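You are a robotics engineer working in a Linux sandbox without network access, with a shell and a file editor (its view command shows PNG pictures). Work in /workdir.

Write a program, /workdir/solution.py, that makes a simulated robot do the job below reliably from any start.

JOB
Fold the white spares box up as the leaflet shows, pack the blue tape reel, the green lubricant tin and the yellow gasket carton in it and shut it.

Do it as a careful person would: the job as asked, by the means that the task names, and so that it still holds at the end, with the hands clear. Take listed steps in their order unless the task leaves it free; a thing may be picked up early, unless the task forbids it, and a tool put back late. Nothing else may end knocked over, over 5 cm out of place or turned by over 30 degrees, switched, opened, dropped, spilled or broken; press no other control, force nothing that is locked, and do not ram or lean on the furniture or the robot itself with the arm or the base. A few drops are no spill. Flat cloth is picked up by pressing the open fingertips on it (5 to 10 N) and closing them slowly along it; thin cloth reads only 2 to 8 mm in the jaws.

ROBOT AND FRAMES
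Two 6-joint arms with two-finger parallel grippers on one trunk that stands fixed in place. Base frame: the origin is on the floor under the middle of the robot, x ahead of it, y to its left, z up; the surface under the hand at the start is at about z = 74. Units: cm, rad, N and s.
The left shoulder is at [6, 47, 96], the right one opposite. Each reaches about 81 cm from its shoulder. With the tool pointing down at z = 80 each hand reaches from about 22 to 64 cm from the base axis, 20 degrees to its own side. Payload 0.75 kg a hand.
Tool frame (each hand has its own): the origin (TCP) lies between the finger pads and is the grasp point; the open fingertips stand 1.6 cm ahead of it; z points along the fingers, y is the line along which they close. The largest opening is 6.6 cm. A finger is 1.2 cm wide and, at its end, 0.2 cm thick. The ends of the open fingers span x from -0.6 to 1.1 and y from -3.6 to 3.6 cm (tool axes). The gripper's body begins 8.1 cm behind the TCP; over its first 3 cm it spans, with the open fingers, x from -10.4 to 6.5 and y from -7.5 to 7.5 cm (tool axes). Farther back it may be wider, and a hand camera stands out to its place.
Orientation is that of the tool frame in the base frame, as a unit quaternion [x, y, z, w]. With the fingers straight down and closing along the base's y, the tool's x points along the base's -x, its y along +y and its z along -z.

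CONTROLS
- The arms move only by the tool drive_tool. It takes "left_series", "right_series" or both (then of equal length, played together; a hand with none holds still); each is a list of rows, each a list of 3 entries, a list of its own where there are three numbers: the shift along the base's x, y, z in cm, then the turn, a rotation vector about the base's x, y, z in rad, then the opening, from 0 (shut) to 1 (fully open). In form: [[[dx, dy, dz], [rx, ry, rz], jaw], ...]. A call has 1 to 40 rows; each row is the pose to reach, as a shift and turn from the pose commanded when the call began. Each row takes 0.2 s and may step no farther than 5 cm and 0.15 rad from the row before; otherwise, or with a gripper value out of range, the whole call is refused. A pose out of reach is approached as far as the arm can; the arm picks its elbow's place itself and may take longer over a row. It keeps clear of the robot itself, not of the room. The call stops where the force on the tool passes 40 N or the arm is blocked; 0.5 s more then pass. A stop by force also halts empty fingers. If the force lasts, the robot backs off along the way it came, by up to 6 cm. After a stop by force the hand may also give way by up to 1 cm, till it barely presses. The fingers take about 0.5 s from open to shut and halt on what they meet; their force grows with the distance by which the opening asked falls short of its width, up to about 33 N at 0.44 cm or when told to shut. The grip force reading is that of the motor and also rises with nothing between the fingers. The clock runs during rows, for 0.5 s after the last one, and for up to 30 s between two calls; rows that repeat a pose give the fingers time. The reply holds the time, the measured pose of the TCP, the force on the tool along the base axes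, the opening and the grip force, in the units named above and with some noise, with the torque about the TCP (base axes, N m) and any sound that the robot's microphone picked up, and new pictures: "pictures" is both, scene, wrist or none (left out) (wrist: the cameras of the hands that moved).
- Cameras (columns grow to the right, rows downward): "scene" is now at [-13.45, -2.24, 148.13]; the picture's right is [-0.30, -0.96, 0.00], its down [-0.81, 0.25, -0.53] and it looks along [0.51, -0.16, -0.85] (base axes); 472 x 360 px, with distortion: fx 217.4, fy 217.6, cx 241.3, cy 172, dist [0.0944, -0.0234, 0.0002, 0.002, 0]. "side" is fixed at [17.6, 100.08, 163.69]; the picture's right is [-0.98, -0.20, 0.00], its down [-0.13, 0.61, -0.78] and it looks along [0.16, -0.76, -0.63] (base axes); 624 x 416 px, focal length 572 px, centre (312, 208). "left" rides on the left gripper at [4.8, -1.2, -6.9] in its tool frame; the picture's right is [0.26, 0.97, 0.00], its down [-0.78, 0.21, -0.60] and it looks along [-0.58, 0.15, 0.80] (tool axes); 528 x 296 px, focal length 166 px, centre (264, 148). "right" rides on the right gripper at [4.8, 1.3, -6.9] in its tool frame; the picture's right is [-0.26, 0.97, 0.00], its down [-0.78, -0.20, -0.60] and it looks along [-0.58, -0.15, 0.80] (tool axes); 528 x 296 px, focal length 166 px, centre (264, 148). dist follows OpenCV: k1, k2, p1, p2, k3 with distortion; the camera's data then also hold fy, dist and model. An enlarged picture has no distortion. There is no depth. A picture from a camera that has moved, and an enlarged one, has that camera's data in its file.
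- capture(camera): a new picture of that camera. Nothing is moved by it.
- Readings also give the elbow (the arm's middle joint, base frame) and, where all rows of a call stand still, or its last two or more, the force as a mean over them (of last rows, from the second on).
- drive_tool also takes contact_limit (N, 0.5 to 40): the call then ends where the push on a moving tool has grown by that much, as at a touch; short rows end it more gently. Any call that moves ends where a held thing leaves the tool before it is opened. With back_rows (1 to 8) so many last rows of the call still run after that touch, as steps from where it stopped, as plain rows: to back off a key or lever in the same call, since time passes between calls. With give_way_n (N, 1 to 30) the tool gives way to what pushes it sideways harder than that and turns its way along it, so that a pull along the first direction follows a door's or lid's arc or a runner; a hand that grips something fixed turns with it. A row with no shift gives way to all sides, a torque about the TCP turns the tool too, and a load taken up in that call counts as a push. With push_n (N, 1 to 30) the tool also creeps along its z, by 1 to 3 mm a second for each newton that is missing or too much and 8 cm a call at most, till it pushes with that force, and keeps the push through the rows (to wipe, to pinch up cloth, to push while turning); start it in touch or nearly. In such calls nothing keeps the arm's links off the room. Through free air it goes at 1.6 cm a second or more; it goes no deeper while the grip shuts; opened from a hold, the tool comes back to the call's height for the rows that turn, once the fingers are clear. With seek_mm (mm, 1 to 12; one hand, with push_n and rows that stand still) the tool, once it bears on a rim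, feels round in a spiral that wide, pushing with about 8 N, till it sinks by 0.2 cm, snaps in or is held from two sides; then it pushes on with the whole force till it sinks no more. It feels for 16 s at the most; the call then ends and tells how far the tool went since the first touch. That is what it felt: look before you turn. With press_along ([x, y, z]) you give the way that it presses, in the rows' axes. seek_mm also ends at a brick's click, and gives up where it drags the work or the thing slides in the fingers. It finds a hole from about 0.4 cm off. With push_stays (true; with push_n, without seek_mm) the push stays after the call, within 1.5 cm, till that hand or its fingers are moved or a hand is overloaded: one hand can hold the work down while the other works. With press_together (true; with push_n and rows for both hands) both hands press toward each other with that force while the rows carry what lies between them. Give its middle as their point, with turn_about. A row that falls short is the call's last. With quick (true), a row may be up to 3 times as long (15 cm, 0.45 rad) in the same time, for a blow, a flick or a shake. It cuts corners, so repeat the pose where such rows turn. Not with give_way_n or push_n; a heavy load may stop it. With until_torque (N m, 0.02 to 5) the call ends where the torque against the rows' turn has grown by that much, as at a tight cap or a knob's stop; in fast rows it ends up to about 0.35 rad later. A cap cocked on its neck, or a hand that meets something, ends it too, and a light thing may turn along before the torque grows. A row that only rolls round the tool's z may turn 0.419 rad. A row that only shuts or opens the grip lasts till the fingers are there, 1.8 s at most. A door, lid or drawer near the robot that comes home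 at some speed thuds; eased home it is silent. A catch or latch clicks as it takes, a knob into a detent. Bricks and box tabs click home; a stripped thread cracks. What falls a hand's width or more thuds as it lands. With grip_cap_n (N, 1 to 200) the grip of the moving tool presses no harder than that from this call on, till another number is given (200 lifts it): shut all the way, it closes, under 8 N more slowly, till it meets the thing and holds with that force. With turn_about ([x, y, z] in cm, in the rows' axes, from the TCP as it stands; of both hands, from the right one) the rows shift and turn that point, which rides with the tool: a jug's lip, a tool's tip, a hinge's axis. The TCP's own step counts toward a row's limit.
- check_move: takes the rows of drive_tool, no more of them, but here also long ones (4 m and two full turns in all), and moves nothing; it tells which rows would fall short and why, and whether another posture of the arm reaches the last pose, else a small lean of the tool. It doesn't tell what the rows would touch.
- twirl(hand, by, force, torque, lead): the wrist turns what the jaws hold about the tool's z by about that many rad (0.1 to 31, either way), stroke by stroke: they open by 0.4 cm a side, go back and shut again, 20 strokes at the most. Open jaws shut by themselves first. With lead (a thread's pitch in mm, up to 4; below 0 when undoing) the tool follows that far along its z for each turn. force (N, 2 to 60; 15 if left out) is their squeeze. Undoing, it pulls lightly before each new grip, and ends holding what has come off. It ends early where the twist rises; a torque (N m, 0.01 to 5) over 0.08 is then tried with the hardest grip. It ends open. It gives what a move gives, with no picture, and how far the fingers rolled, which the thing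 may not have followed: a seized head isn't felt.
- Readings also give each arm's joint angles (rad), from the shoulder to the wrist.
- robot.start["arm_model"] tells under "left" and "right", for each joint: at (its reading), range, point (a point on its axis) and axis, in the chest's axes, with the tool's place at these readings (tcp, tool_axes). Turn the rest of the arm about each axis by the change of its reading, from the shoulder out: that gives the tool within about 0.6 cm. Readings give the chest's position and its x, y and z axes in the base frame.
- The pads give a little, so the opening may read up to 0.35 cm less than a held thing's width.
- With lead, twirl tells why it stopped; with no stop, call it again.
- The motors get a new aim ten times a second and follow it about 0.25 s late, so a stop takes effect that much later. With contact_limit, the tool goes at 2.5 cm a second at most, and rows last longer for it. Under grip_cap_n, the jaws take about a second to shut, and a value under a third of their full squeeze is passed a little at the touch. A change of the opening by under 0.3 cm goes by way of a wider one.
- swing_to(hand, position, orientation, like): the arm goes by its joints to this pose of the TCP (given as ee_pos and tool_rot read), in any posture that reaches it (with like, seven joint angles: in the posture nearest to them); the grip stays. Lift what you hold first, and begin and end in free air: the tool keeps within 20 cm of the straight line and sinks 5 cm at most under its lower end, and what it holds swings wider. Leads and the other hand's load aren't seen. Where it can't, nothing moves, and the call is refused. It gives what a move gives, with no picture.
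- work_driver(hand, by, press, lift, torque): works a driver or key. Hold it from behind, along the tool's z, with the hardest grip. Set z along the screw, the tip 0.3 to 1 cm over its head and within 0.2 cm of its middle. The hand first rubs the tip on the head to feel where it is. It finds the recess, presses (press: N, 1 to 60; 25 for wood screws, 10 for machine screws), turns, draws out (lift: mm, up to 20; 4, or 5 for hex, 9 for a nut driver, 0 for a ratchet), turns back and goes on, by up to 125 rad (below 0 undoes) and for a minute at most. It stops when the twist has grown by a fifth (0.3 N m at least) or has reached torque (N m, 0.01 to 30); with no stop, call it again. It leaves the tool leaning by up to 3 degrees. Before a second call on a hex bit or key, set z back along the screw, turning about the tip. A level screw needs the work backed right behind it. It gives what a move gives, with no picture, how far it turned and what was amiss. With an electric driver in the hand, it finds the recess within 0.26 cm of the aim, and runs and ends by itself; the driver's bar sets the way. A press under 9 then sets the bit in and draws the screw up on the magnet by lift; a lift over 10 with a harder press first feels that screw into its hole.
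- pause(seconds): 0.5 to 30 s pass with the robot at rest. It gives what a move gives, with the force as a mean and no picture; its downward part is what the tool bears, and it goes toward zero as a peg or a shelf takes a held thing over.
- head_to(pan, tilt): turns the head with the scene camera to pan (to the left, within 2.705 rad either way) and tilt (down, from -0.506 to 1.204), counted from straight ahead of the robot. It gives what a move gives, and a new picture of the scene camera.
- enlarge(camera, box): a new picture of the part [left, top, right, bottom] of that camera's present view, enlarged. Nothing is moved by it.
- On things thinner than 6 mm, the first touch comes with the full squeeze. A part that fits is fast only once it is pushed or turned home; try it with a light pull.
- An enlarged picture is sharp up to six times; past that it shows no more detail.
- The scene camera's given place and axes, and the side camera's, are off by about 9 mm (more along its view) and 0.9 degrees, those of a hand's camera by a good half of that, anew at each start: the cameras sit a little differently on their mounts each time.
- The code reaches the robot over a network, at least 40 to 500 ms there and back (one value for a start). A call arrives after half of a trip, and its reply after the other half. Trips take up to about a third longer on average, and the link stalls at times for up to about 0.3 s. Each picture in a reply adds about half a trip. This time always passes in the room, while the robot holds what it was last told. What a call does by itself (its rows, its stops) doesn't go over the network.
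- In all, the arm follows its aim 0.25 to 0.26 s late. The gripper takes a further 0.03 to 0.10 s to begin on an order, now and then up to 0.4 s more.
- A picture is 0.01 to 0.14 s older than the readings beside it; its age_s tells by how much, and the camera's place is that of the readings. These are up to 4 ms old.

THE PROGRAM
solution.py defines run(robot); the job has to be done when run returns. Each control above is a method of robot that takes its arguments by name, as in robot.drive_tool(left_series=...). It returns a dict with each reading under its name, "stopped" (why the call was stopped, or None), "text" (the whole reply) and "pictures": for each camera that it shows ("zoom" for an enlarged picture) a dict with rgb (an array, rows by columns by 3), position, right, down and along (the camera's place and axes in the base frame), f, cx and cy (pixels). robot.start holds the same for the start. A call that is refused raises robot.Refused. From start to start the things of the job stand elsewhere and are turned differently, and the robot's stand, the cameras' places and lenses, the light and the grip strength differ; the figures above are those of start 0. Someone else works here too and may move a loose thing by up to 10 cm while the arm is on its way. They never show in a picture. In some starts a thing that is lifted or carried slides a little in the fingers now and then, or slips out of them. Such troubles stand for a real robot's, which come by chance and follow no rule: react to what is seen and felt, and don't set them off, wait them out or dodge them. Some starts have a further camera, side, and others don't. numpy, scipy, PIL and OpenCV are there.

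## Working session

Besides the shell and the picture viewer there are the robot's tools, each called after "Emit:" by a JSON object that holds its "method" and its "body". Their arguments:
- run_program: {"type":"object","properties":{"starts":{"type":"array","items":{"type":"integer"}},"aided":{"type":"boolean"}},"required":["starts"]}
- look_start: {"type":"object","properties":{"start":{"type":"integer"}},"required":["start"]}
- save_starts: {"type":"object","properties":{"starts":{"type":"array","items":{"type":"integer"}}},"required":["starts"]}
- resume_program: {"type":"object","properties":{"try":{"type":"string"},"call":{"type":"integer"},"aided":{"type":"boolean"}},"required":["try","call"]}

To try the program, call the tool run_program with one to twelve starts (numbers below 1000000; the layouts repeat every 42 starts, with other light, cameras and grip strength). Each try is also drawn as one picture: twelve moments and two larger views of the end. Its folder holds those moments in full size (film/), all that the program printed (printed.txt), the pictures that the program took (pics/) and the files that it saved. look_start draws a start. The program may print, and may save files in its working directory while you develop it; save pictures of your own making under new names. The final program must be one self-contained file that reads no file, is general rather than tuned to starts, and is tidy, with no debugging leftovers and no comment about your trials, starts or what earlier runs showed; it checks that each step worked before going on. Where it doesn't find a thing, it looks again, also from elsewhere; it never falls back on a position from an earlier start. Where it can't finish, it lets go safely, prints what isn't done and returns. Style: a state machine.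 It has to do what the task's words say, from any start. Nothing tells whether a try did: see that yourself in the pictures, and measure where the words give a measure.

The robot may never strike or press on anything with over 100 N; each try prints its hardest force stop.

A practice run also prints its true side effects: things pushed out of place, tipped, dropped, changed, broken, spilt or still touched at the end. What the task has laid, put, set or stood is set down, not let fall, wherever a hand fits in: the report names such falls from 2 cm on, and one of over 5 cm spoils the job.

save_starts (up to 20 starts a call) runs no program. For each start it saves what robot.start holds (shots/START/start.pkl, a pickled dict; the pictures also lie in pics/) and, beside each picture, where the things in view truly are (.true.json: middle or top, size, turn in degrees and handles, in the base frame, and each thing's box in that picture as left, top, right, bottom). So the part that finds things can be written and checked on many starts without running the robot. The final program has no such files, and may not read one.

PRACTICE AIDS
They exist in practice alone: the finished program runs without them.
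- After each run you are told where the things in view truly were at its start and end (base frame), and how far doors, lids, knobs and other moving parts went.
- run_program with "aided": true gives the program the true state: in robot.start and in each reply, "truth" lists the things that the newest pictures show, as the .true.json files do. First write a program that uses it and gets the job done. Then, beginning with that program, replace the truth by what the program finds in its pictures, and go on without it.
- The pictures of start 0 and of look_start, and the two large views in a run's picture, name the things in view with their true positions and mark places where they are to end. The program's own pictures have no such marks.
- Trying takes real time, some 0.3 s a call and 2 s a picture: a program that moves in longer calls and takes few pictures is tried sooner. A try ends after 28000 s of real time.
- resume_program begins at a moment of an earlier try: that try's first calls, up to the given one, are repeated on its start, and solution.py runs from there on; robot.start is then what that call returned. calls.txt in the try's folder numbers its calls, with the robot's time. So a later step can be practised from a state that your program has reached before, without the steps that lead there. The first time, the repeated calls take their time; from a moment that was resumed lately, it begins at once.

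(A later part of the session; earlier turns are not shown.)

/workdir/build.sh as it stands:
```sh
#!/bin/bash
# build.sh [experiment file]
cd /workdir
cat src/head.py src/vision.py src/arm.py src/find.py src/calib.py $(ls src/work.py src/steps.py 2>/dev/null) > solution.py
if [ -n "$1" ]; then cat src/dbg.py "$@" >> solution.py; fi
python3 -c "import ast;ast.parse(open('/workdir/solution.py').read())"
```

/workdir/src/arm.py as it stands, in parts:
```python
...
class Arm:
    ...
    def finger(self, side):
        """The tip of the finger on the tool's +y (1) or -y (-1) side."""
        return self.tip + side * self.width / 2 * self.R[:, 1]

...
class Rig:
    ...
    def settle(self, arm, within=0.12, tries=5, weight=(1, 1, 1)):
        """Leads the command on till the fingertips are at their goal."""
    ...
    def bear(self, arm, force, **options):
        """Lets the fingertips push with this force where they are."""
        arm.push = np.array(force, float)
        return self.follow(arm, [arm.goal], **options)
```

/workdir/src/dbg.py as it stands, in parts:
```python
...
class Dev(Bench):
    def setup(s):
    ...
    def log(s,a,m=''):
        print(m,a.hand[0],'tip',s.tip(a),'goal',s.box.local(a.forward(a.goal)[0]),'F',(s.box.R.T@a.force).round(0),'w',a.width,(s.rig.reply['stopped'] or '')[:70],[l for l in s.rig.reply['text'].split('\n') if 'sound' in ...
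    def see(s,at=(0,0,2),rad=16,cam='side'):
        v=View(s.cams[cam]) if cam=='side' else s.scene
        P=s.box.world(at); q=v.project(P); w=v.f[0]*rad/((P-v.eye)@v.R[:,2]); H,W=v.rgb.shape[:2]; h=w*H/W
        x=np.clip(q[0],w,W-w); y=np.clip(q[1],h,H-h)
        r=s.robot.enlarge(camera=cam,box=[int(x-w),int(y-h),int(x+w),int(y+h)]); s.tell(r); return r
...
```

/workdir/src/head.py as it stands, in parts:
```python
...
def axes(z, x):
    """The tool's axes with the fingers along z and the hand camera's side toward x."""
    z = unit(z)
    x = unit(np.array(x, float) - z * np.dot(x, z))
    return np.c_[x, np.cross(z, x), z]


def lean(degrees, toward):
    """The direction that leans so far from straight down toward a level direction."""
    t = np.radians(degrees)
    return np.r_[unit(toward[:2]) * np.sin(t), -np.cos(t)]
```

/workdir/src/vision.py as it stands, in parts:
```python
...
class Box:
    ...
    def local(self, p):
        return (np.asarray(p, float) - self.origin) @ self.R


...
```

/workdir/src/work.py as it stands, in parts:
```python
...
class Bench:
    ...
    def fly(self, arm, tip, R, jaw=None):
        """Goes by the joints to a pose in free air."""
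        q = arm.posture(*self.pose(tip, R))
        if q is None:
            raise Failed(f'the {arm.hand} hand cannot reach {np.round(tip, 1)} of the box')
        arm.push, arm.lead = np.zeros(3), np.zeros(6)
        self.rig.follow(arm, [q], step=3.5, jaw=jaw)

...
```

```bash
cd /workdir; cat src/vision.py src/find.py
```

```text
# ---------------------------------------------------------------- the card model
# Box frame: origin on the table under the middle of the base, u to the right, v toward the lid, w up.
CARD = 0.28


def mirror(points):
    return [(-u, v) for u, v in points][::-1]


def both(points):
    return points + mirror(points)


_SIDE = [(9.15, -5.57), (13.52, -5.57), (13.52, 5.57), (9.15, 5.57)]
_EAR_B = [(9.42, 5.57), (13.37, 5.57), (13.37, 8.55), (12.32, 10.56), (9.42, 10.56)]
_EAR_F = [(9.42, -5.57), (9.42, -11.09), (12.32, -11.09), (13.37, -9.1), (13.37, -5.57)]
_WING = [(8.7, 10.8), (9.3, 10.9), (10.0, 11.3), (11.0, 12.45), (12.25, 14.6), (12.25, 18.92), (8.7, 20.27)]
# name: (parent, a point of the crease, its axis, outline)
PANELS = {
    'base': (None, (0, 0), (1, 0), both([(9.15, -5.91), (9.15, 5.91)])),
    'sideR': ('base', (9.15, 0), (0, -1), _SIDE),
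    'sideL': ('base', (-9.15, 0), (0, 1), mirror(_SIDE)),
    'earBR': ('sideR', (11, 5.57), (1, 0), _EAR_B),
    'earBL': ('sideL', (-11, 5.57), (1, 0), mirror(_EAR_B)),
    'earFR': ('sideR', (11, -5.57), (-1, 0), _EAR_F),
    'earFL': ('sideL', (-11, -5.57), (-1, 0), mirror(_EAR_F)),
    'front': ('base', (0, -5.91), (-1, 0), both([(9.3, -10.22), (9.3, -5.91)])),
    'top': ('front', (0, -10.22), (-1, 0), both([(8.9, -10.88), (8.9, -10.22)])),
    'inner': ('top', (0, -10.88), (-1, 0), both([(8.7, -14.92), (8.9, -10.88)])),
    'back': ('base', (0, 5.91), (1, 0), both([(9.15, 5.91), (9.15, 10.22)])),
    'lid': ('back', (0, 10.22), (1, 0), both([(8.8, 10.22), (8.8, 21.0)])),
    'wingR': ('lid', (8.7, 15), (0, -1), _WING),
    'wingL': ('lid', (-8.7, 15), (0, 1), mirror(_WING)),
    'flap': ('lid', (0, 21.0), (1, 0), both([(8.2, 21.0), (7.1, 24.45)])),
}
NAMES = list(PANELS)
HINGES = NAMES[1:]


def lineage(name):
    return [] if name == 'base' else lineage(PANELS[name][0]) + [name]


def panel_frames(angles):
    """For each panel the turn and shift that carry its flat points to the folded box (angles in degrees)."""
    frames = {'base': (np.eye(3), np.zeros(3))}
    for name in HINGES:
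        parent, point, axis, _ = PANELS[name]
        R0, t0 = frames[parent]
        pivot = np.array([*point, CARD / 2])
        R = turn(np.array([*axis, 0.0]) * np.radians(angles.get(name, 0.0)))
        frames[name] = (R0 @ R, t0 + R0 @ (pivot - R @ pivot))
    return frames


def folded(angles, name, u, v, w=CARD / 2):
    R, t = panel_frames(angles)[name]
    return R @ np.array([u, v, w]) + t


def _outline_samples(spacing=0.5):
    rows = []
    for k, name in enumerate(NAMES):
        poly = np.array(PANELS[name][3], float)
        for a, b in zip(poly, np.roll(poly, -1, 0)):
            length = np.linalg.norm(b - a)
            n = int(length / spacing)
            for s in (np.arange(n) + 0.5) / max(n, 1):
                p, d = a + s * (b - a), (b - a) / length
                if name == 'inner' and p[1] < -14.9 and 3.1 < abs(p[0]) < 6.9:
                    if not 3.7 < abs(p[0]) < 6.3:
                        continue
                    p = p - [0, 0.33]
                rows.append([k, *p, *d])
    return np.array(rows)


def _half_planes(name):
    poly = cv2.convexHull(np.array(PANELS[name][3], np.float32))[:, 0].astype(float)
    d = np.roll(poly, -1, 0) - poly
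    normal = np.c_[d[:, 1], -d[:, 0]] / np.linalg.norm(d, axis=1)[:, None]
    return normal, np.sum(normal * poly, 1)


SAMPLES = _outline_samples()
HALF_PLANES = [_half_planes(name) for name in NAMES]
MOVED_BY = np.array([[h in lineage(name) for h in HINGES] for name in NAMES])


def ray_hits(frames, eye, points):
    """Per point and panel, where the ray from the eye meets it (1 is at the point); inf where it misses."""
    out = np.full((len(points), len(NAMES)), np.inf)
    for k, name in enumerate(NAMES):
        R, t = frames[name]
        e, d = R.T @ (eye - t), (points - eye) @ R
        s = (CARD / 2 - e[2]) / np.where(np.abs(d[:, 2]) < 1e-9, 1e-9, d[:, 2])
        normal, offset = HALF_PLANES[k]
        inside = np.all((e[:2] + s[:, None] * d[:, :2]) @ normal.T < offset + 0.05, 1) & (s > 0)
        out[inside, k] = s[inside]
    return out


# ---------------------------------------------------------------- cameras
class View:
    """A picture with its camera. A fit may move the camera about `pivot`, as far as `slack` (cm, rad) allows."""

    def __init__(self, pic, slack=(1e-3, 1e-5), pivot=None):
        self.rgb = np.asarray(pic['rgb'])
        self.R = Rot.from_matrix(np.c_[pic['right'], pic['down'], pic['along']]).as_matrix()
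        self.eye = np.array(pic['position'], float)
        self.f = np.array([pic['f'], pic.get('fy', pic['f'])])
        self.c = np.array([pic['cx'], pic['cy']]) - 0.5
        self.dist = pic.get('dist')
        self.slack = slack
        self.pivot = self.eye.copy() if pivot is None else np.array(pivot, float)
        self.twist = np.zeros(6)
        log = np.log(self.rgb.astype(np.float32) + 6)
        self.light = cv2.GaussianBlur((log[..., 1] + log[..., 2]) / 2, (0, 0), 0.7)
        self.brown = cv2.GaussianBlur(log[..., 0] - log[..., 2], (0, 0), 1.0)
        self.white = np.percentile(self.light[::2, ::2], 97)
        self.tint = np.median(self.brown[self.light > self.white - 0.35])
        robot = ((self.light < self.white - 1.0) & (self.brown < self.tint + 0.2)).astype(np.uint8)
        robot = cv2.morphologyEx(robot, cv2.MORPH_OPEN, np.ones((7, 7), np.uint8))
        self.hidden = cv2.dilate(robot, np.ones((5, 5), np.uint8)).astype(np.float32)

    def pose(self):
        R = turn(self.twist[3:])
        return R @ self.R, self.pivot + self.twist[:3] + R @ (self.eye - self.pivot)

    def project(self, points):
        R, eye = self.pose()
        d = (np.asarray(points, float) - eye) @ R
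        z = np.maximum(d[..., 2], 1e-3)
        x, y = d[..., 0] / z, d[..., 1] / z
        if self.dist is not None:
            k1, k2, p1, p2, k3 = self.dist
            r = np.minimum(x * x + y * y, 3.0)
            g = 1 + r * (k1 + r * (k2 + r * k3))
            x, y = x * g + 2 * p1 * x * y + p2 * (r + 2 * x * x), y * g + p1 * (r + 2 * y * y) + 2 * p2 * x * y
        return np.stack([x, y], -1) * self.f + self.c

    def sample(self, image, px):
        px = px.astype(np.float32)
        return cv2.remap(image, px[..., 0], px[..., 1], cv2.INTER_LINEAR, borderMode=cv2.BORDER_REPLICATE)

    def inside(self, px, margin=2):
        h, w = self.rgb.shape[:2]
        return (px[..., 0] > margin) & (px[..., 0] < w - 1 - margin) & (px[..., 1] > margin) & (px[..., 1] < h - 1 - margin)


class Box:
    """Where the box is (R, origin) and how far each crease is folded (degrees)."""

    def __init__(self, origin, yaw, angles=None):
        self.origin = np.array(origin, float)
        self.R = turn([0, 0, yaw])
        self.angles = {h: 0.0 for h in HINGES}
        self.angles.update(angles or {})

    def copy(self):
        other = Box(self.origin, 0, self.angles)
        other.R = self.R.copy()
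        return other

    @property
    def yaw(self):
        return np.arctan2(self.R[1, 0], self.R[0, 0])

    def world(self, p):
        return np.asarray(p, float) @ self.R.T + self.origin

    def local(self, p):
        return (np.asarray(p, float) - self.origin) @ self.R


def visible_edges(box, view):
    """The outline points that the view shows: panel, place, pixel, outward pixel normal, and whether table lies beyond."""
    frames = panel_frames(box.angles)
    eye = box.local(view.pose()[1])
    k = SAMPLES[:, 0].astype(int)
    R = np.array([frames[n][0] for n in NAMES])[k]
    t = np.array([frames[n][1] for n in NAMES])[k]
    mid = np.einsum('nij,nj->ni', R, np.c_[SAMPLES[:, 1:3], np.full(len(k), CARD / 2)]) + t
    along = np.einsum('nij,nj->ni', R[:, :, :2], SAMPLES[:, 3:5])
    ray = eye - mid
    ray /= np.linalg.norm(ray, axis=1)[:, None]
    facing = np.sum(R[:, :, 2] * ray, 1)
    point = mid + R[:, :, 2] * (np.sign(facing) * CARD / 2)[:, None]
    out = np.cross(along, ray) * np.sign(facing)[:, None]
    out /= np.linalg.norm(out, axis=1)[:, None] + 1e-9
    rows = np.arange(len(k))
    span = np.linalg.norm(eye - mid, axis=1)
    hits = ray_hits(frames, eye, mid - 0.1 * out)
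    hits[rows, k] = np.inf
    seen = (hits.min(1) > 1 - 0.12 / span) & (np.abs(facing) > 0.15)
    beyond = (ray_hits(frames, eye, mid + 0.45 * out).min(1) - 1) * span
    near = (ray_hits(frames, eye, mid + 0.15 * out).min(1) - 1) * span
    table = np.isinf(beyond) & np.isinf(near)
    seen &= table | (np.minimum(beyond, near) > 1.2)
    world = box.world(point)
    px = view.project(world)
    normal = view.project(box.world(point + 0.05 * out)) - px
    tangent = view.project(box.world(point + 0.05 * along)) - px
    tangent /= np.linalg.norm(tangent, axis=1)[:, None] + 1e-9
    normal -= tangent * np.sum(normal * tangent, 1)[:, None]
    normal /= np.linalg.norm(normal, axis=1)[:, None] + 1e-9
    seen &= view.inside(px) & ((world - view.pose()[1]) @ view.pose()[0][:, 2] > 2)
    seen &= view.sample(view.hidden, px[None])[0] < 0.5
    return k[seen], world[seen], px[seen], normal[seen], table[seen]


def edge_scores(view, px, normal, table, steps):
    """How much each step along the normal looks like the card's edge (0 to 1)."""
    pad = 4
    s = np.arange(steps[0] - pad, steps[-1] + pad + 1)
    line = px[:, None] + s[None, :, None] * normal[:, None]
    light, brown = view.sample(view.light, line), view.sample(view.brown, line)
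    n = len(steps)

    def at(a, d):
        return a[:, pad + d:pad + d + n]

    drop = at(light, -1) - at(light, 1)
    wide = at(light, -3) - at(light, 3)
    browner = np.maximum(at(brown, 3), at(brown, 4)) - at(brown, -3)
    on_table = np.clip(wide / 0.4, 0, 1) * np.clip((browner - 0.08) / 0.15, 0, 1) * np.clip(drop / 0.3, 0, 1)
    pale = np.minimum(at(light, -4), at(light, 4)) > view.white - 0.95
    on_card = 0.6 * np.clip((np.abs(drop) - 0.02) / 0.1, 0, 1) * pale * (np.abs(browner) < 0.25)
    strength = np.where(table[:, None], drop, np.abs(drop))
    left, right = np.roll(strength, 1, 1), np.roll(strength, -1, 1)
    peak = (strength >= left) & (strength > right)
    peak[:, [0, -1]] = False
    shift = np.clip(0.5 * (left - right) / np.minimum(left + right - 2 * strength, -1e-6), -0.5, 0.5)
    score = np.where(table[:, None], on_table, on_card) * peak * view.inside(line[:, pad:pad + n])
    return score, steps + shift


def fit(box, views, pose_slack=(1e-3, 1e-3, 1e-3, 1e-5, 1e-5, 1e-5), angle_slack=None, reach=1.5, rounds=14):
    """Moves the box, its creases and the cameras till the model's edges lie on those in the pictures.

    Returns the share of the edge points that found an edge, their number, and the covariance of the unknowns."""
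    free = list(angle_slack or {})
    nb = 6 + len(free)
    sigma = np.concatenate([pose_slack, np.radians([angle_slack[h] for h in free])]
                           + [np.repeat(v.slack, 3) if len(v.slack) == 2 else v.slack for v in views])
    x = np.concatenate([np.zeros(nb)] + [v.twist for v in views])
    columns = [HINGES.index(h) for h in free]
    for step in range(rounds):
        width = max(reach * 0.68 ** step, 0.03)
        H, g = np.diag(1 / sigma ** 2), -x / sigma ** 2
        frames = panel_frames(box.angles)
        found = total = 0
        for i, view in enumerate(views):
            k, world, px, normal, table = visible_edges(box, view)
            if len(k) == 0:
                continue
            grad = np.stack([np.sum((view.project(world + 0.01 * e) - px) * normal, 1) for e in np.eye(3)], 1) / 0.01
            spread = np.maximum(width * np.linalg.norm(grad, axis=1), 0.7)
            far = int(min(3 * spread.max(), 70)) + 2
            score, offset = edge_scores(view, px, normal, table, np.arange(-far, far + 1))
            like = score * np.exp(-0.5 * (offset / spread[:, None]) ** 2)
            mass = like.sum(1)
            residual = (like * offset).sum(1) / (mass + 1e-9)
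            weight = mass / (mass + 0.15) / (spread ** 2 + 0.5) * 0.4
            J = np.zeros((len(k), len(x)))
            J[:, :3], J[:, 3:6] = grad, np.cross(world - box.origin, grad)
            for j, h in enumerate(free):
                R, t = frames[h]
                pivot, axis = box.world(R @ [*PANELS[h][1], CARD / 2] + t), box.R @ R @ [*PANELS[h][2], 0]
                J[:, 6 + j] = np.cross(world - pivot, grad) @ axis * MOVED_BY[k, columns[j]]
            c = nb + 6 * i
            J[:, c:c + 3], J[:, c + 3:c + 6] = -grad, -np.cross(world - view.pivot - view.twist[:3], grad)
            H += J.T @ (J * weight[:, None])
            g += J.T @ (weight * residual)
            found += np.sum(mass > 0.2)
            total += len(k)
        d = np.linalg.solve(H, g)
        x += d
        box.origin = box.origin + d[:3]
        box.R = turn(d[3:6]) @ box.R
        for j, h in enumerate(free):
            box.angles[h] += np.degrees(d[6 + j])
        for i, view in enumerate(views):
            view.twist = x[nb + 6 * i:nb + 6 * i + 6].copy()
    return found / max(total, 1), found, np.linalg.inv(H)


# ---------------------------------------------------------------- finding the blank
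MAP_X, MAP_Y, MAP_STEP = (5.0, 80.0), (-40.0, 65.0), 0.25


def map_points(height):
    x, y = np.meshgrid(np.arange(*MAP_X, MAP_STEP), np.arange(*MAP_Y, MAP_STEP), indexing='ij')
    return np.dstack([x, y, np.full_like(x, height)])


def find_blank(view):
    """The flat blank, as the turn and place at which its outline best parts white from table brown."""
    px = view.project(map_points(TABLE + CARD))
    light, brown = view.sample(view.light, px), view.sample(view.brown, px)
    seen = view.inside(px)
    white_level = np.percentile(light[seen], 95)
    white = (light > white_level - 0.45) & seen
    table = (brown > np.median(brown[white]) + 0.25) & ~white & seen
    half = int(30 / MAP_STEP)
    white, table = (np.pad(m.astype(np.float32), half) for m in (white, table))
    best = (-np.inf,)
    for yaw in np.radians(np.arange(-180, 180, 4)):
        shape = np.zeros((2 * half + 1,) * 2, np.uint8)
        for _, _, _, outline in PANELS.values():
            corners = np.array(outline) @ turn([0, 0, yaw])[:2, :2].T / MAP_STEP + half
            cv2.fillPoly(shape, [np.round(corners[:, ::-1]).astype(np.int32)], 1)
        ring = (cv2.dilate(shape, np.ones((13, 13), np.uint8)) - shape).astype(np.float32)
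        shape = shape.astype(np.float32)
        score = (cv2.matchTemplate(white, 0.3 * shape - ring, cv2.TM_CCORR)
                 + cv2.matchTemplate(table, ring - 1.5 * shape, cv2.TM_CCORR))
        i, j = np.unravel_index(np.argmax(score), score.shape)
        if score[i, j] > best[0]:
            best = (score[i, j], MAP_X[0] + i * MAP_STEP, MAP_Y[0] + j * MAP_STEP, yaw)
    return Box([best[1], best[2], TABLE], best[3]), best[0] * MAP_STEP ** 2
```

```bash
cd /workdir; cat src/calib.py src/work.py src/dbg.py; cat /tmp/e.py; cat tools/dev.py tools/zm.sh
```

```text
# ---------------------------------------------------------------- clearance
# Corners of the hand's body, from the middle of the fingertips, in tool axes.
BODY = np.array([(x, y, z) for x in (-2, 2) for y in (-7.6, 7.6) for z in (-9.3, -12.5)]
                + [(x, y, z) for x, z in ((4, -8.8), (7.5, -10), (7.5, -16), (-10.4, -11.5), (-12, -16))
                   for y in (-3, 3)] + [(0, 0, -21.5)])
STAND_EDGE, STAND_TOP = 18.5, 84.0


def clearance(tip, R):
    """How far the hand's body stays from the table and from the robot's own stand."""
    p = np.vstack([tip + BODY @ R.T, tip - R[:, 2] * np.array([[0], [4], [7]])])
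    stand = np.maximum(p[:, 0] - STAND_EDGE, p[:, 2] - STAND_TOP)
    return min(p[:len(BODY), 2].min() - TABLE, stand.min() - 1.0)


# ---------------------------------------------------------------- calibration
def camera_on_fingers(arm, pic):
    """How far the hand camera sits from its given place, told by the open fingertips' outline, and how well that fits."""
    view = View(pic)
    tip, R = arm.forward(arm.q - arm.offsets)[:2]
    points, normals = [], []
    for side in (-1, 1):
        corners = np.array([(0.92, 0.9, -2), (0.5, 0.15, 0), (0.5, 0, 0), (-0.5, 0, 0), (-1.1, 0.14, -2)])
        corners = tip + ((corners + [0, OPENING / 2, 0]) * [1, side, 1]) @ R.T
        px = view.project(corners)
        for i in (0, 2, 3):
            normal = unit((px[i + 1] - px[i])[::-1] * [1, -1])
            normal *= np.sign(normal @ (px[i] - px.mean(0)))
            for s in np.linspace(0.1, 0.9, 7):
                points.append(corners[i] + s * (corners[i + 1] - corners[i]))
                normals.append(normal)
    points, normals = np.array(points), np.array(normals)
    best = np.zeros(3)
    for span, step, gap in ((2.1, 0.15, 6), (0.3, 0.05, 3), (0.08, 0.016, 1.2)):
        grid = best + np.stack(np.meshgrid(*[np.arange(-span, span + 1e-6, step)] * 3), -1).reshape(-1, 3)
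        px = view.project(points - (grid @ R.T)[:, None])
        rise = view.sample(view.light, px + gap * normals) - view.sample(view.light, px - gap * normals)
        score = np.tanh(rise / 0.8).mean(1)
        best = grid[np.argmax(score)]
    return best, np.mean(rise[np.argmax(score)] > 0.2)


class Calibration:
    """Joint offsets and camera mounts of both arms, from pictures of the blank while it lies still."""
    OFFSETS = np.array([0.03, 0.012, 0.012, 0.07, 0.02, 0.07])
    MOUNT = np.array([0.6, 0.6, 0.6, 0.005, 0.005, 0.005])
    SCENE = np.array([1.0, 1.0, 1.0, 0.016, 0.016, 0.016])
    NOISE = np.diag([0.08] * 3 + [0.003] * 3) ** 2

    def __init__(self, rig, box, scene_pic):
        self.rig, self.box = rig, box
        self.shots = [(None, scene_pic, None)]
        self.scene = np.zeros(6)
        self.fingers = {}

    def add(self, arm, pic):
        self.shots.append((arm, pic, arm.q - arm.offsets))

    def scene_view(self, pic, slack=(0.05, 0.0005)):
        view = View(pic, slack)
        view.R, view.eye = turn(self.scene[3:]) @ view.R, view.eye + self.scene[:3]
        view.pivot = view.eye.copy()
        return view

    def measure(self, shot, wide):
        """What one picture says about the unknowns: (J, information, its vector, share of edges found)."""
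        arm, pic, q = shot
        J = np.zeros((6, 34))
        if arm is None:
            view = self.scene_view(pic, (2.0, 0.03) if wide else (0.5, 0.01))
            J[:, 28:] = np.eye(6)
        else:
            view = arm.view(pic, q + arm.offsets, (2.0, 0.08) if wide else (0.5, 0.02))
            c = 4 + 12 * HANDS.index(arm.hand)
            J[:, c:c + 6] = arm.jacobian(q + arm.offsets)
            J[:, c + 6:c + 12] = np.kron(np.eye(2), arm.forward(q + arm.offsets)[1])
        J[:3, :3] = -np.eye(3)
        J[:, 3] = -np.r_[np.cross([0, 0, 1], view.pivot - self.box.origin), 0, 0, 1]
        share, count, cov = fit(self.box.copy(), [view], reach=2.5 if wide else 0.6, rounds=18 if wide else 11)
        H = np.linalg.inv(cov[6:, 6:])
        seen = H - np.diag(1 / np.repeat(view.slack, 3) ** 2)
        soften = np.linalg.inv(np.eye(6) + seen @ self.NOISE)
        return J, soften @ seen, soften @ H @ view.twist, share if count > 25 else 0

    def refine(self, wide=()):
        arms = [self.rig.arms[h] for h in HANDS]
        found = [self.measure(shot, i in wide) for i, shot in enumerate(self.shots)]
        now = np.concatenate([[0, 0, self.box.origin[2] - TABLE, 0]]
                             + [np.r_[a.offsets, a.mount] for a in arms] + [self.scene])
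        sigma = np.concatenate([[10, 10, 0.2, 1]] + [np.r_[self.OFFSETS, self.MOUNT]] * 2 + [self.SCENE])
        for hand, mount in self.fingers.items():
            c = 10 + 12 * HANDS.index(hand)
            now[c:c + 3] -= mount
            sigma[c:c + 3] = 0.05
        good = [f for f in found if f[3] > 0.6]
        trust = np.ones(len(good))
        for _ in range(6):
            H = np.diag(1 / sigma ** 2) + sum(k * J.T @ W @ J for k, (J, W, _, _) in zip(trust, good))
            d = np.linalg.solve(H, -now / sigma ** 2 + sum(k * J.T @ g for k, (J, _, g, _) in zip(trust, good)))
            misfit = [(g - W @ J @ d) @ np.linalg.pinv(W, 1e-9) @ (g - W @ J @ d) for J, W, g, _ in good]
            trust = 1 / (1 + np.array(misfit) / 25)
        self.box.origin += d[:3]
        self.box.R = turn([0, 0, d[3]]) @ self.box.R
        for i, arm in enumerate(arms):
            change = d[4 + 12 * i:10 + 12 * i]
            arm.offsets, arm.goal, arm.q = arm.offsets + change, arm.goal + change, arm.q + change
            arm.tip, arm.R = arm.forward(arm.q)[:2]
            arm.mount = arm.mount + d[10 + 12 * i:16 + 12 * i]
        self.scene = self.scene + d[28:]
        return [round(float(f[3]), 2) for f in found], np.round(misfit, 0)

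    def postures(self, arm, count):
        """Postures above the blank that see much of its outline and differ well from each other."""
        rng = np.random.default_rng(1)
        outline = self.box.world(np.c_[SAMPLES[:, 1:3], np.zeros(len(SAMPLES))])
        options = []
        for _ in range(1500):
            tip = np.r_[rng.uniform([30, -12], [50, 40]), TABLE + rng.uniform(7, 13)]
            a, b = rng.uniform(0, 2 * np.pi, 2)
            R = axes(lean(rng.uniform(0, 32), [np.cos(a), np.sin(a)]), [np.cos(b), np.sin(b), 0])
            d = (outline - tip) @ R - [4.8, 0, -8.5]
            depth = d @ [-0.6, 0, 0.8]
            share = np.mean((np.abs(d[:, 1]) < 1.3 * depth) & (np.abs(d @ [-0.8, 0, -0.6] + 0.25 * depth) < 0.5 * depth))
            if share < 0.55 or clearance(tip, R) < 6 or (tip + BODY @ R.T)[:, 0].max() > 58:
                continue
            q = arm.posture(tip, R)
            if q is not None and q[2] > 0.6 and 0.35 < q[4] < 1.8 and abs(q[3]) < 1.0 and -1.2 < q[5] < 2.4:
                J = np.c_[arm.jacobian(q), np.kron(np.eye(2), R)] * np.r_[self.OFFSETS, self.MOUNT]
                options.append((q, share * J.T @ np.linalg.inv(self.NOISE) @ J, share))
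            if len(options) >= 60:
                break
        if len(options) < count:
            raise Failed(f'the {arm.hand} hand cannot look at the blank')
        chosen = [max(options, key=lambda o: o[2])]
        while len(chosen) < count:
            H = np.eye(12) + sum(o[1] for o in chosen)
            chosen.append(max(options, key=lambda o: np.linalg.slogdet(H + o[1])[1]))
        return [o[0] for o in chosen]


# ---------------------------------------------------------------- working at the box
DOWN = axes([0, 0, -1], [-1, 0, 0])


class Bench:
    """The robot together with what it knows of the box. Places are in the box frame unless named otherwise."""

    def __init__(self, robot):
        self.robot = robot
        self.rig = Rig(robot)
        self.left, self.right = (self.rig.arms[h] for h in HANDS)
        self.box = self.cal = self.scene = None

    def park(self, arm):
        side = 1 if arm is self.left else -1
        arm.push, arm.lead = np.zeros(3), np.zeros(6)
        self.rig.follow(arm, [arm.posture(np.array([30, side * 42, 102.0]), DOWN)], step=3.5, jaw=1)

    def enlarge(self, points, margin=10):
        px = self.scene.project(points)
        size = np.array(self.scene.rgb.shape[1::-1])
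        low, high = np.clip(px.min(0) - margin, 0, size - 20), np.clip(px.max(0) + margin, 20, size)
        return self.robot.enlarge(camera='scene', box=[int(v) for v in (*low, *high)])['pictures']['zoom']

    def calibrate(self):
        rig = self.rig
        for arm in rig.arms.values():
            self.park(arm)
        self.scene = View(rig.take(self.robot.head_to(pan=0.25, tilt=0.95))['pictures']['scene'])
        self.box, score = find_blank(self.scene)
        outline = np.c_[SAMPLES[:, 1:3], np.zeros(len(SAMPLES))]
        self.cal = cal = Calibration(rig, self.box, self.enlarge(self.box.world(outline)))
        cal.refine([0])
        for arm in rig.arms.values():
            mounts = []
            for q in cal.postures(arm, 5):
                rig.follow(arm, [q], step=3.5, hold=1, pictures='wrist')
                cal.add(arm, rig.reply['pictures'][arm.hand])
                if len(mounts) < 2:
                    pic = self.robot.enlarge(camera=arm.hand, box=[164, 60, 364, 172])['pictures']['zoom']
                    mount, share = camera_on_fingers(arm, pic)
                    if share > 0.85:
                        mounts.append(mount)
                        cal.fingers[arm.hand] = np.mean(mounts, 0)
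                cal.refine([len(cal.shots) - 1])
            self.park(arm)
        print(cal.refine())

    # -- poses in the box frame
    def pose(self, tip, R=None):
        return self.box.world(tip), None if R is None else self.box.R @ R

    def tip(self, arm):
        return self.box.local(arm.tip)

    def go(self, arm, *tips, R=None, **options):
        return self.rig.move(arm, *[self.pose(tip, R) for tip in tips], **options)

    def fly(self, arm, tip, R, jaw=None):
        """Goes by the joints to a pose in free air."""
        q = arm.posture(*self.pose(tip, R))
        if q is None:
            raise Failed(f'the {arm.hand} hand cannot reach {np.round(tip, 1)} of the box')
        arm.push, arm.lead = np.zeros(3), np.zeros(6)
        self.rig.follow(arm, [q], step=3.5, jaw=jaw)

    def bear(self, arm, force, **options):
        return self.rig.bear(arm, self.box.R @ np.array(force, float), **options)


import pickle, os
np.set_printoptions(precision=2,suppress=True,linewidth=200)
def save(o,n): pickle.dump(o,open(n+'.pkl','wb'))
def truth(r):
    t=r.get('truth') or []
    return {x['name']:x for x in (t['things'] if isinstance(t,dict) else t)}
class Dev(Bench):
    def setup(s):
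        key='/workdir/cache/'+'_'.join(str(v) for v in s.robot.start['right_ee_pos'])+'.pkl'
        s.cams=dict(s.robot.start['pictures']); s.T={}; s.now={}
        if not os.path.exists(key):
            s.calibrate()
            pickle.dump(([(a.offsets,a.mount) for a in (s.left,s.right)],s.cal.scene,s.box.origin,s.box.yaw,s.cal.fingers),open(key,'wb'))
        else:
            A,sc,o,yaw,fi=pickle.load(open(key,'rb'))
            for a,(off,m) in zip((s.left,s.right),A): a.offsets,a.mount=off,m; a.read(s.robot.start); a.restart()
            s.scene=View(s.rig.take(s.robot.head_to(pan=0.25,tilt=0.95))['pictures']['scene'])
            s.box=Box(o,yaw); s.cal=Calibration(s.rig,s.box,None); s.cal.scene=sc; s.cal.fingers=fi
        print('box',s.box.origin,np.degrees(s.box.yaw).round(1))
    def log(s,a,m=''):
        print(m,a.hand[0],'tip',s.tip(a),'goal',s.box.local(a.forward(a.goal)[0]),'F',(s.box.R.T@a.force).round(0),'w',a.width,(s.rig.reply['stopped'] or '')[:70],[l for l in s.rig.reply['text'].split('\n') if 'sound' in l or 'hear' in l] or '')
    def see(s,at=(0,0,2),rad=16,cam='side'):
        v=View(s.cams[cam]) if cam=='side' else s.scene
        P=s.box.world(at); q=v.project(P); w=v.f[0]*rad/((P-v.eye)@v.R[:,2]); H,W=v.rgb.shape[:2]; h=w*H/W
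        x=np.clip(q[0],w,W-w); y=np.clip(q[1],h,H-h)
        r=s.robot.enlarge(camera=cam,box=[int(x-w),int(y-h),int(x+w),int(y+h)]); s.tell(r); return r
    def tell(s,r):
        T=truth(r); s.T.update(T); b=T.get('white spares box')
        now={SHORT[n[17:]]:t['now'] for n,t in T.items() if 'now' in t and 'spares' in n}; s.now.update(now)
        if T: print('   see',b and (b['centre'],b['yaw'],b['tilt']),{k:round(v) for k,v in now.items() if abs(v)>0.6})
SHORT={'back wall':'back','left back ear':'earBL','right back ear':'earBR','left front ear':'earFL','right front ear':'earFR','left side':'sideL','right side':'sideR','lid':'lid','left lid wing':'wingL','right lid wing':'wingR','front wall':'front','wall top':'top','inner wall':'inner','lid flap':'flap'}
def run(robot):
    b=Dev(robot); b.setup(); rig=b.rig; L,Rr=b.left,b.right
    b.fly(Rr,[3,0,7],axes(lean(25,[-1,0]),[0,-1,0]),jaw=0); b.go(Rr,[3,0,1.0]); rig.settle(Rr); b.log(Rr)
    b.go(Rr,[3,0,0.3]); b.bear(Rr,[0,0,-18]); b.log(Rr)
    b.fly(L,[-15,0,7],axes(lean(20,[1,0]),[0,-1,0]),jaw=0); b.go(L,[-15,0,1.0]); rig.settle(L); b.log(L)
    b.go(L,[-15,0,0.1]); b.bear(L,[0,0,-3]); b.log(L); b.see((-11,0,1),8)
    b.go(L,[-13.6,0,0.0],step=.5); b.log(L)
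    b.bear(L,[6,0,-2]); b.log(L); b.see((-11,0,1),8)
    b.bear(L,[6,0,0]); b.log(L)
    for th in (8,16,30,45):
        t=np.radians(th); b.go(L,[-9.15-4.5*np.cos(t),0,4.5*np.sin(t)],step=.3); b.log(L); b.see((-11,0,1),8)
import pickle, os, time, glob, sys, json
for _f in ('head','vision','arm','find','calib','work','steps'):
    if os.path.exists(f'/workdir/src/{_f}.py'): exec(open(f'/workdir/src/{_f}.py').read())
np.set_printoptions(precision=2,suppress=True,linewidth=200)
def draw(box,view,sc=1.5):
    im=cv2.resize(view.rgb,None,fx=sc,fy=sc,interpolation=cv2.INTER_CUBIC)
    k,w,px,n,t=visible_edges(box,view)
    for p,tt in zip(px,t): cv2.circle(im,tuple(np.round(((p+.5)*sc-.5)*8).astype(int)),9,(255,0,0) if tt else (0,90,255),-1,cv2.LINE_AA,3)
    return im
def sheet(ims,n,out='/tmp/m.png'):
    H=max(i.shape[0] for i in ims);W=max(i.shape[1] for i in ims)
    o=np.zeros((H*((len(ims)+n-1)//n),W*n,3),np.uint8)
    for i,m in enumerate(ims): o[(i//n)*H:(i//n)*H+m.shape[0],(i%n)*W:(i%n)*W+m.shape[1]]=m
    cv2.imwrite(out,o[...,::-1])
def ld(f): return pickle.load(open(f,'rb'))
def truth0(s):
    seen={}
    for f in glob.glob(f'/workdir/shots/{s}/pics/*.true.json'):
        for t in json.load(open(f))['things']: seen[t['name']]=t
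    return seen
#!/bin/bash
# montage of zooms of latest run: cols scale [first last]
d=${RUN:-$(ls -d /workdir/runs/* | sort -V | tail -1)}
python3 /workdir/tools/mont.py /tmp/m.png $1 $2 $(ls $d/pics/*${PAT:-zoom}*.png | sed -n "${3:-1},${4:-99}p")
```

View /workdir/start0/pics/000_side.png

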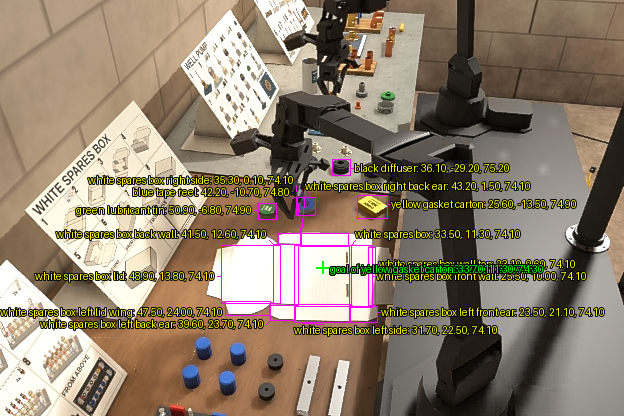

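```bash
cd /workdir; ls runs runs/011_start31 runs/011_start31/pics; cat runs/011_start31/printed.txt; ls pics | head -30; cat shots/31/pics/000_side.true.json | head -c 5000
```

```text
runs:
004_start0
005_start10
006_start0
007_start0
008_start31
009_start34
009_start40
010_start40
011_start31

runs/011_start31:
calls.txt
film
film.png
pics
printed.txt
solution.py

runs/011_start31/pics:
000_left.json
000_left.png
000_right.json
000_right.png
000_scene.json
000_scene.png
000_side.json
000_side.png
003_scene.json
003_scene.png
004_zoom.json
004_zoom.png
005_left.json
005_left.png
007_zoom.json
007_zoom.png
008_left.json
008_left.png
010_zoom.json
010_zoom.png
011_left.json
011_left.png
013_left.json
013_left.png
015_left.json
015_left.png
018_right.json
018_right.png
019_zoom.json
019_zoom.png
020_right.json
020_right.png
022_zoom.json
022_zoom.png
023_right.json
023_right.png
025_right.json
025_right.png
027_right.json
027_right.png
044_zoom.json
044_zoom.png
047_zoom.json
047_zoom.png
050_zoom.json
050_zoom.png
053_zoom.json
053_zoom.png
055_zoom.json
055_zoom.png
057_zoom.json
057_zoom.png
([0.98, 0.75, 0.99, 0.9, 0.83, 0.98, 0.93, 0.83, 0.9, 0.95, 0.98], array([0., 2., 2., 3., 1., 1., 1., 1., 0., 1., 1.]))
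box [33.97 -0.71 74.07] -74.4
 r tip [ 2.99 -0.    1.04] goal [ 3. -0.  1.] F [-0.  2.  2.] w 0.0  
 r tip [ 3.12 -0.15  0.22] goal [ 3.  -0.   0.3] F [-5.  0. 22.] w 0.0  
 l tip [-15.09  -0.04   0.94] goal [-15.  -0.   1.] F [-2.  1.  2.] w 0.03  
 l tip [-15.14   0.    -0.03] goal [-15.   -0.    0.1] F [-1.  1.  7.] w 0.03  
   see ([33.6, -0.6, 74.1], -74.0, 0) {}
 l tip [-15.06  -0.01  -0.04] goal [-13.6   0.   -0. ] F [-26.  -4.  30.] w 0.03  
 l tip [-14.66  -0.05   0.13] goal [-14.66  -0.05   0.13] F [ 2. -0.  1.] w 0.03 stopped in row 1 (left hand): the force on the tool passed its limit a 
   see ([33.6, -0.6, 74.1], -74.0, 0) {}
 l tip [-14.18  -0.19   0.25] goal [-14.66  -0.05   0.13] F [1. 1. 0.] w 0.03  
 l tip [-13.24   0.01   0.84] goal [-13.61  -0.     0.63] F [-3. -1. -2.] w 0.03  
   see ([33.6, -0.6, 74.1], -74.0, 0) {}
 l tip [-13.29  -0.23   0.85] goal [-13.49   0.01   1.24] F [-1.  2. -4.] w 0.03  
   see ([33.6, -0.6, 74.1], -74.0, 0) {}
 l tip [-12.76  -0.42   1.82] goal [-13.05  -0.     2.25] F [-0. -0. -4.] w 0.03  
   see ([33.6, -0.6, 74.1], -74.0, 0) {}
 l tip [-12.09  -0.31   2.76] goal [-12.33  -0.     3.18] F [-0.  1. -4.] w 0.03  
   see ([33.6, -0.6, 74.1], -74.0, 0) {}
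{"time_s": 0.0, "things": [{"name": "white spares box", "centre": [33.6, -0.5, 74.1], "size": [18.3, 11.8, 0.3], "yaw": -74.0, "tilt": 0, "foot_top_z": [74.0, 74.3], "box": [236, 217, 342, 296]}, {"name": "blue tape reel", "centre": [49.9, -18.2, 74.8], "size": [5.0, 5.0, 1.6], "yaw": -95.0, "tilt": 0, "foot_top_z": [74.0, 75.6], "box": [393, 238, 416, 264]}, {"name": "white spares box inside", "top": [33.7, -0.5, 74.3], "size": [15.6, 8.1], "yaw": -74.0}, {"name": "green lubricant tin", "centre": [34.8, -20.5, 74.9], "size": [4.4, 4.4, 1.7], "yaw": -124.0, "tilt": 0, "foot_top_z": [74.0, 75.7], "box": [359, 297, 383, 322]}, {"name": "yellow gasket carton", "centre": [58.3, -18.8, 74.9], "size": [6.2, 4.2, 1.8], "yaw": 120.0, "tilt": 0, "foot_top_z": [74.0, 75.8]}, {"name": "black diffuser", "centre": [36.1, -34.2, 75.2], "size": [4.7, 4.7, 2.4], "yaw": -90.0, "tilt": 0, "foot_top_z": [74.0, 76.4], "box": [421, 337, 450, 366]}, {"name": "black diffuser", "centre": [27.3, -34.2, 75.2], "size": [4.7, 4.7, 2.4], "yaw": -90.0, "tilt": 0, "foot_top_z": [74.0, 76.4], "box": [393, 373, 423, 405]}, {"name": "black diffuser", "centre": [44.9, -34.2, 75.2], "size": [4.7, 4.7, 2.4], "yaw": -90.0, "tilt": 0, "foot_top_z": [74.0, 76.4], "box": [447, 303, 476, 331]}, {"name": "white spares box back wall", "centre": [41.3, 1.8, 74.1], "moves": "turns", "axis": [0.28, -0.96, 0.0], "pivot": [39.2, 1.1, 74.1], "now": -0.0, "shut_open": [90.0, 0.0], "box": [264, 202, 349, 248]}, {"name": "white spares box left side", "centre": [30.4, 10.3, 74.1], "moves": "turns", "axis": [0.96, 0.28, 0.0], "pivot": [31.0, 8.3, 74.1], "now": 0.0, "shut_open": [90.0, 0.0], "box": [218, 211, 263, 260]}, {"name": "white spares box left back ear", "centre": [38.1, 12.6, 74.1], "handles": [[40.0, 12.2, 74.1]],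 "moves": "turns", "axis": [0.28, -0.96, 0.0], "pivot": [35.7, 12.0, 74.1], "now": 0.0, "shut_open": [90.0, 0.0], "box": [246, 196, 272, 218]}, {"name": "cream impeller", "centre": [36.1, -43.0, 75.0], "size": [3.6, 3.6, 2.0], "yaw": -73.0, "tilt": 0, "foot_top_z": [74.0, 76.0], "box": [466, 374, 482, 397]}, {"name": "white spares box front wall", "centre": [25.8, -2.8, 74.1], "moves": "turns", "axis": [-0.28, 0.96, 0.0], "pivot": [27.9, -2.2, 74.1], "now": -0.0, "shut_open": [90.0, 0.0], "box": [224, 261, 318, 316]}, {"name": "white spares box left front ear", "centre": [22.4, 8.0, 74.1], "handles": [[20.7, 6.5, 74.1]], "moves": "turns", "axis": [-0.28, 0.96, 0.0], "pivot": [25.0, 8.8, 74.1], "now": -0.0, "shut_open": [90.0, 0.0], "box": [210, 252, 235, 282]}, {"name": "white spares box wall top", "centre": [23.4, -3.5, 74.1], "moves": "turns", "axis": [-0.28, 0.96, 0.0], "pivot": [23.8, -3.4, 74.1], "now": -0.0, "shut_open": [90.0, 0.0], "box": [225, 279, 307, 317]}, {"name": "cream impeller", "centre": [27.3, -43.0, 75.0], "size": [3.6, 3.6, 2.0], "yaw": -90.0, "tilt": 0, "foot_top_z": [74.0, 76.0]}]}
```

```bash
cd /workdir; cat > /tmp/e.py <<'EOF'
def run(robot):
    b=Dev(robot); b.setup(); rig=b.rig; L,Rr=b.left,b.right
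    b.fly(Rr,[4,0,7],axes(lean(25,[-1,0]),[0,-1,0]),jaw=0); b.go(Rr,[4,0,1.0]); rig.settle(Rr); b.log(Rr)
    b.go(Rr,[4,0,0.3]); b.bear(Rr,[0,0,-18]); b.log(Rr)
    R=axes(lean(7,[1,0]),[0,-1,0]); s=1 if R[0,1]<0 else -1
    off=s*3.3*R[:,1]; print(off)
    def F(): return b.box.local(L.finger(s))
    def go(p,**k): b.go(L,np.array(p)-off,**k)
    b.fly(L,np.array([-13.9,0,7])-off,R,jaw=1); go([-13.9,0,1.0]); rig.settle(L); b.log(L,F())
    go([-13.9,0,0.0]); b.bear(L,[0,0,-2]); b.log(L,F()); b.see((-11,0,1),8)
    go([-13.55,0,0.0]); b.bear(L,[3,0,-1]); b.log(L,F())
    b.bear(L,[6,0,0]); b.log(L,F()); b.see((-11,0,1),8)
    for th in (8,16,30,45):
        t=np.radians(th); go([-9.15-4.4*np.cos(t),0,4.4*np.sin(t)],step=.3); b.log(L,F()); b.see((-11,0,1),8)
EOF
./build.sh /tmp/e.py
```

```text
(no output)
```

Emit:
{"method": "run_program", "body": {"starts": [31], "aided": true}}

```text
start 31: the program ran to its end; ended at 33 s after 29 calls; force stops 0; side effects: spares box is still touched; picture: runs/012_start31/film.png
truly, at the start (base frame, cm): white spares box middle [33.6, -0.5, 74.1], turned -74.0 degrees; blue tape reel middle [49.9, -18.2, 74.8], turned -95.0 degrees; white spares box inside top [33.7, -0.5, 74.3], turned -74.0 degrees; green lubricant tin middle [34.8, -20.5, 74.9], turned -124.0 degrees; yellow gasket carton middle [58.3, -18.8, 74.9], turned 120.0 degrees; black diffuser middle [36.1, -34.2, 75.2], turned -90.0 degrees; black diffuser middle [27.3, -34.2, 75.2], turned -90.0 degrees; black diffuser middle [44.9, -34.2, 75.2], turned -90.0 degrees; white spares box back wall middle [41.3, 1.8, 74.1], turned to -0.0 degrees (shut 90.0, open 0.0); white spares box left side middle [30.4, 10.3, 74.1], turned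 to 0.0 degrees (shut 90.0, open 0.0); white spares box left back ear middle [38.1, 12.6, 74.1], turned to 0.0 degrees (shut 90.0, open 0.0); cream impeller middle [36.1, -43.0, 75.0], turned -73.0 degrees; white spares box front wall middle [25.8, -2.8, 74.1], turned to -0.0 degrees (shut 90.0, open 0.0); white spares box left front ear middle [22.4, 8.0, 74.1], turned to -0.0 degrees (shut 90.0, open 0.0); white spares box wall top middle [23.4, -3.5, 74.1], turned to -0.0 degrees (shut 90.0, open 0.0); cream impeller middle [27.3, -43.0, 75.0], turned -90.0 degrees
truly, at the end (base frame, cm): white spares box middle [33.6, -0.6, 74.1], turned -73.0 degrees; blue tape reel middle [49.9, -18.2, 74.8], turned -95.0 degrees; white spares box inside top [33.8, -0.6, 74.3], turned -73.0 degrees; green lubricant tin middle [34.8, -20.5, 74.9], turned -124.0 degrees; yellow gasket carton middle [58.3, -18.8, 74.9], turned 120.0 degrees; white spares box left side middle [30.4, 10.2, 74.2], turned to 0.9 degrees (shut 90.0, open 0.0); white spares box right side middle [36.8, -11.5, 74.1], turned to 0.1 degrees (shut 90.0, open 0.0); white spares box back wall middle [41.3, 1.7, 74.1], turned to 0.1 degrees (shut 90.0, open 0.0); white spares box left front ear middle [22.4, 7.8, 74.2], turned to 0.0 degrees (shut 90.0, open 0.0); white spares box left back ear middle [38.1, 12.5, 74.2], turned to 0.1 degrees (shut 90.0, open 0.0); white spares box front wall middle [25.9, -2.9, 74.1], turned to 0.0 degrees (shut 90.0, open 0.0); white spares box right back ear middle [44.5, -9.2, 74.1], turned to 0.1 degrees (shut 90.0, open 0.0); white spares box right front ear middle [28.9, -13.8, 74.2], turned to 0.0 degrees (shut 90.0, open 0.0); white spares box wall top middle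 [23.5, -3.6, 74.2], turned to -0.0 degrees (shut 90.0, open 0.0); white spares box inner wall middle [21.1, -4.3, 74.2], turned to -0.0 degrees (shut 90.0, open 0.0); white spares box lid middle [48.6, 3.8, 74.2], turned to -0.0 degrees (shut 90.0, open 0.0)
truly, parts that move: white spares box back wall turns from 90 (shut) to 0 (open) degrees: -0 at the start, -0 to 0.1 on the way, 0.1 at the end; white spares box left side turns from 90 (shut) to 0 (open) degrees: 0 at the start, 0 to 1 on the way, 0.9 at the end; white spares box left back ear turns from 90 (shut) to 0 (open) degrees: 0 at the start, 0 to 0.1 on the way, 0.1 at the end; white spares box front wall turns from 90 (shut) to 0 (open) degrees: -0 at the start, -0 to -0 on the way, 0 at the end; white spares box left front ear turns from 90 (shut) to 0 (open) degrees: -0 at the start, -0 to -0 on the way, 0 at the end; white spares box wall top turns from 90 (shut) to 0 (open) degrees: -0 at the start, -0 to -0 on the way, -0 at the end; white spares box right side turns from 90 (shut) to 0 (open) degrees: 0 at the start, 0 to 0.1 on the way, 0.1 at the end; white spares box right front ear turns from 90 (shut) to 0 (open) degrees: -0 at the start, -0 to -0 on the way, 0 at the end
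box [33.97 -0.71 74.07] -74.4
 r tip [4.07 0.03 0.94] goal [ 4. -0.  1.] F [ 4. -5.  2.] w 0.0  
 r tip [4.02 0.   0.23] goal [ 4.  -0.   0.3] F [-4.  2. 18.] w 0.0  
[-3.28 -0.   -0.4 ]
[-13.95  -0.02   0.95] l tip [-10.67  -0.02   1.34] goal [-10.62  -0.     1.4 ] F [-4. -2.  0.] w 6.6  
[-13.82   0.13  -0.04] l tip [-10.55   0.12   0.38] goal [-10.64  -0.     0.4 ] F [-1. -1.  3.] w 6.6  
   see ([33.6, -0.5, 74.1], -74.0, 0) {}
[-13.3    0.18   0.03] l tip [-10.03   0.2    0.47] goal [-10.28  -0.     0.4 ] F [-6. -0.  3.] w 6.6  
[-13.18   0.18   0.03] l tip [-9.91  0.22  0.49] goal [-10.28  -0.     0.4 ] F [-9.  1.  6.] w 6.6  
   see ([33.6, -0.6, 74.1], -73.0, 0) {}
[-13.18   0.18   0.03] l tip [-9.91  0.22  0.49] goal [-10.24  -0.     1.01] F [-7.  1. -1.] w 6.6  
   see ([33.6, -0.6, 74.1], -73.0, 0) {}
[-13.23   0.13   0.1 ] l tip [-9.96  0.18  0.54] goal [-10.11  -0.     1.62] F [-3.  1. -5.] w 6.6  
   see ([33.6, -0.6, 74.1], -73.0, 0) {'sideL': 1}
[-12.06  -0.46   1.44] l tip [-8.8  -0.43  1.94] goal [-9.7  -0.    2.61] F [ 0. -0. -4.] w 6.6  
   see ([33.6, -0.6, 74.1], -73.0, 0) {'sideL': 1}
[-11.39  -0.58   2.29] l tip [-8.13 -0.54  2.79] goal [-8.99 -0.    3.51] F [ 1.  1. -3.] w 6.6  
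   see ([33.6, -0.6, 74.1], -73.0, 0) {'sideL': 1}
```

```bash
cd /workdir; cat > /tmp/e.py <<'EOF'
def run(robot):
    b=Dev(robot); b.setup(); rig=b.rig; L,Rr=b.left,b.right
    b.fly(Rr,[4,0,7],axes(lean(25,[-1,0]),[0,-1,0]),jaw=0); b.go(Rr,[4,0,1.0]); rig.settle(Rr); b.log(Rr)
    b.go(Rr,[4,0,0.3]); b.bear(Rr,[0,0,-22]); b.log(Rr)
    R=axes(lean(7,[1,0]),[0,-1,0]); s=1 if R[0,1]<0 else -1
    off=s*3.3*R[:,1]; print(off)
    def F(): return b.box.local(L.finger(s))
    def go(p,**k): b.go(L,np.array(p)-off,**k)
    b.fly(L,np.array([-13.9,0,7])-off,R,jaw=1); go([-13.9,0,1.0]); rig.settle(L); b.log(L,F())
    go([-13.9,0,0.0]); b.bear(L,[0,0,-2]); b.log(L,F())
    go([-13.3,0,0.0]); b.bear(L,[3,0,-1]); b.log(L,F())
    b.bear(L,[12,0,0]); b.log(L,F()); b.see((-11,0,1),8)
    for fz in (2,4,6,8):
        b.bear(L,[12,0,fz],step=.3); b.log(L,F()); b.see((-11,0,1),8)
        if F()[2]>0.5: break
EOF
./build.sh /tmp/e.py
```

```text
(no output)
```

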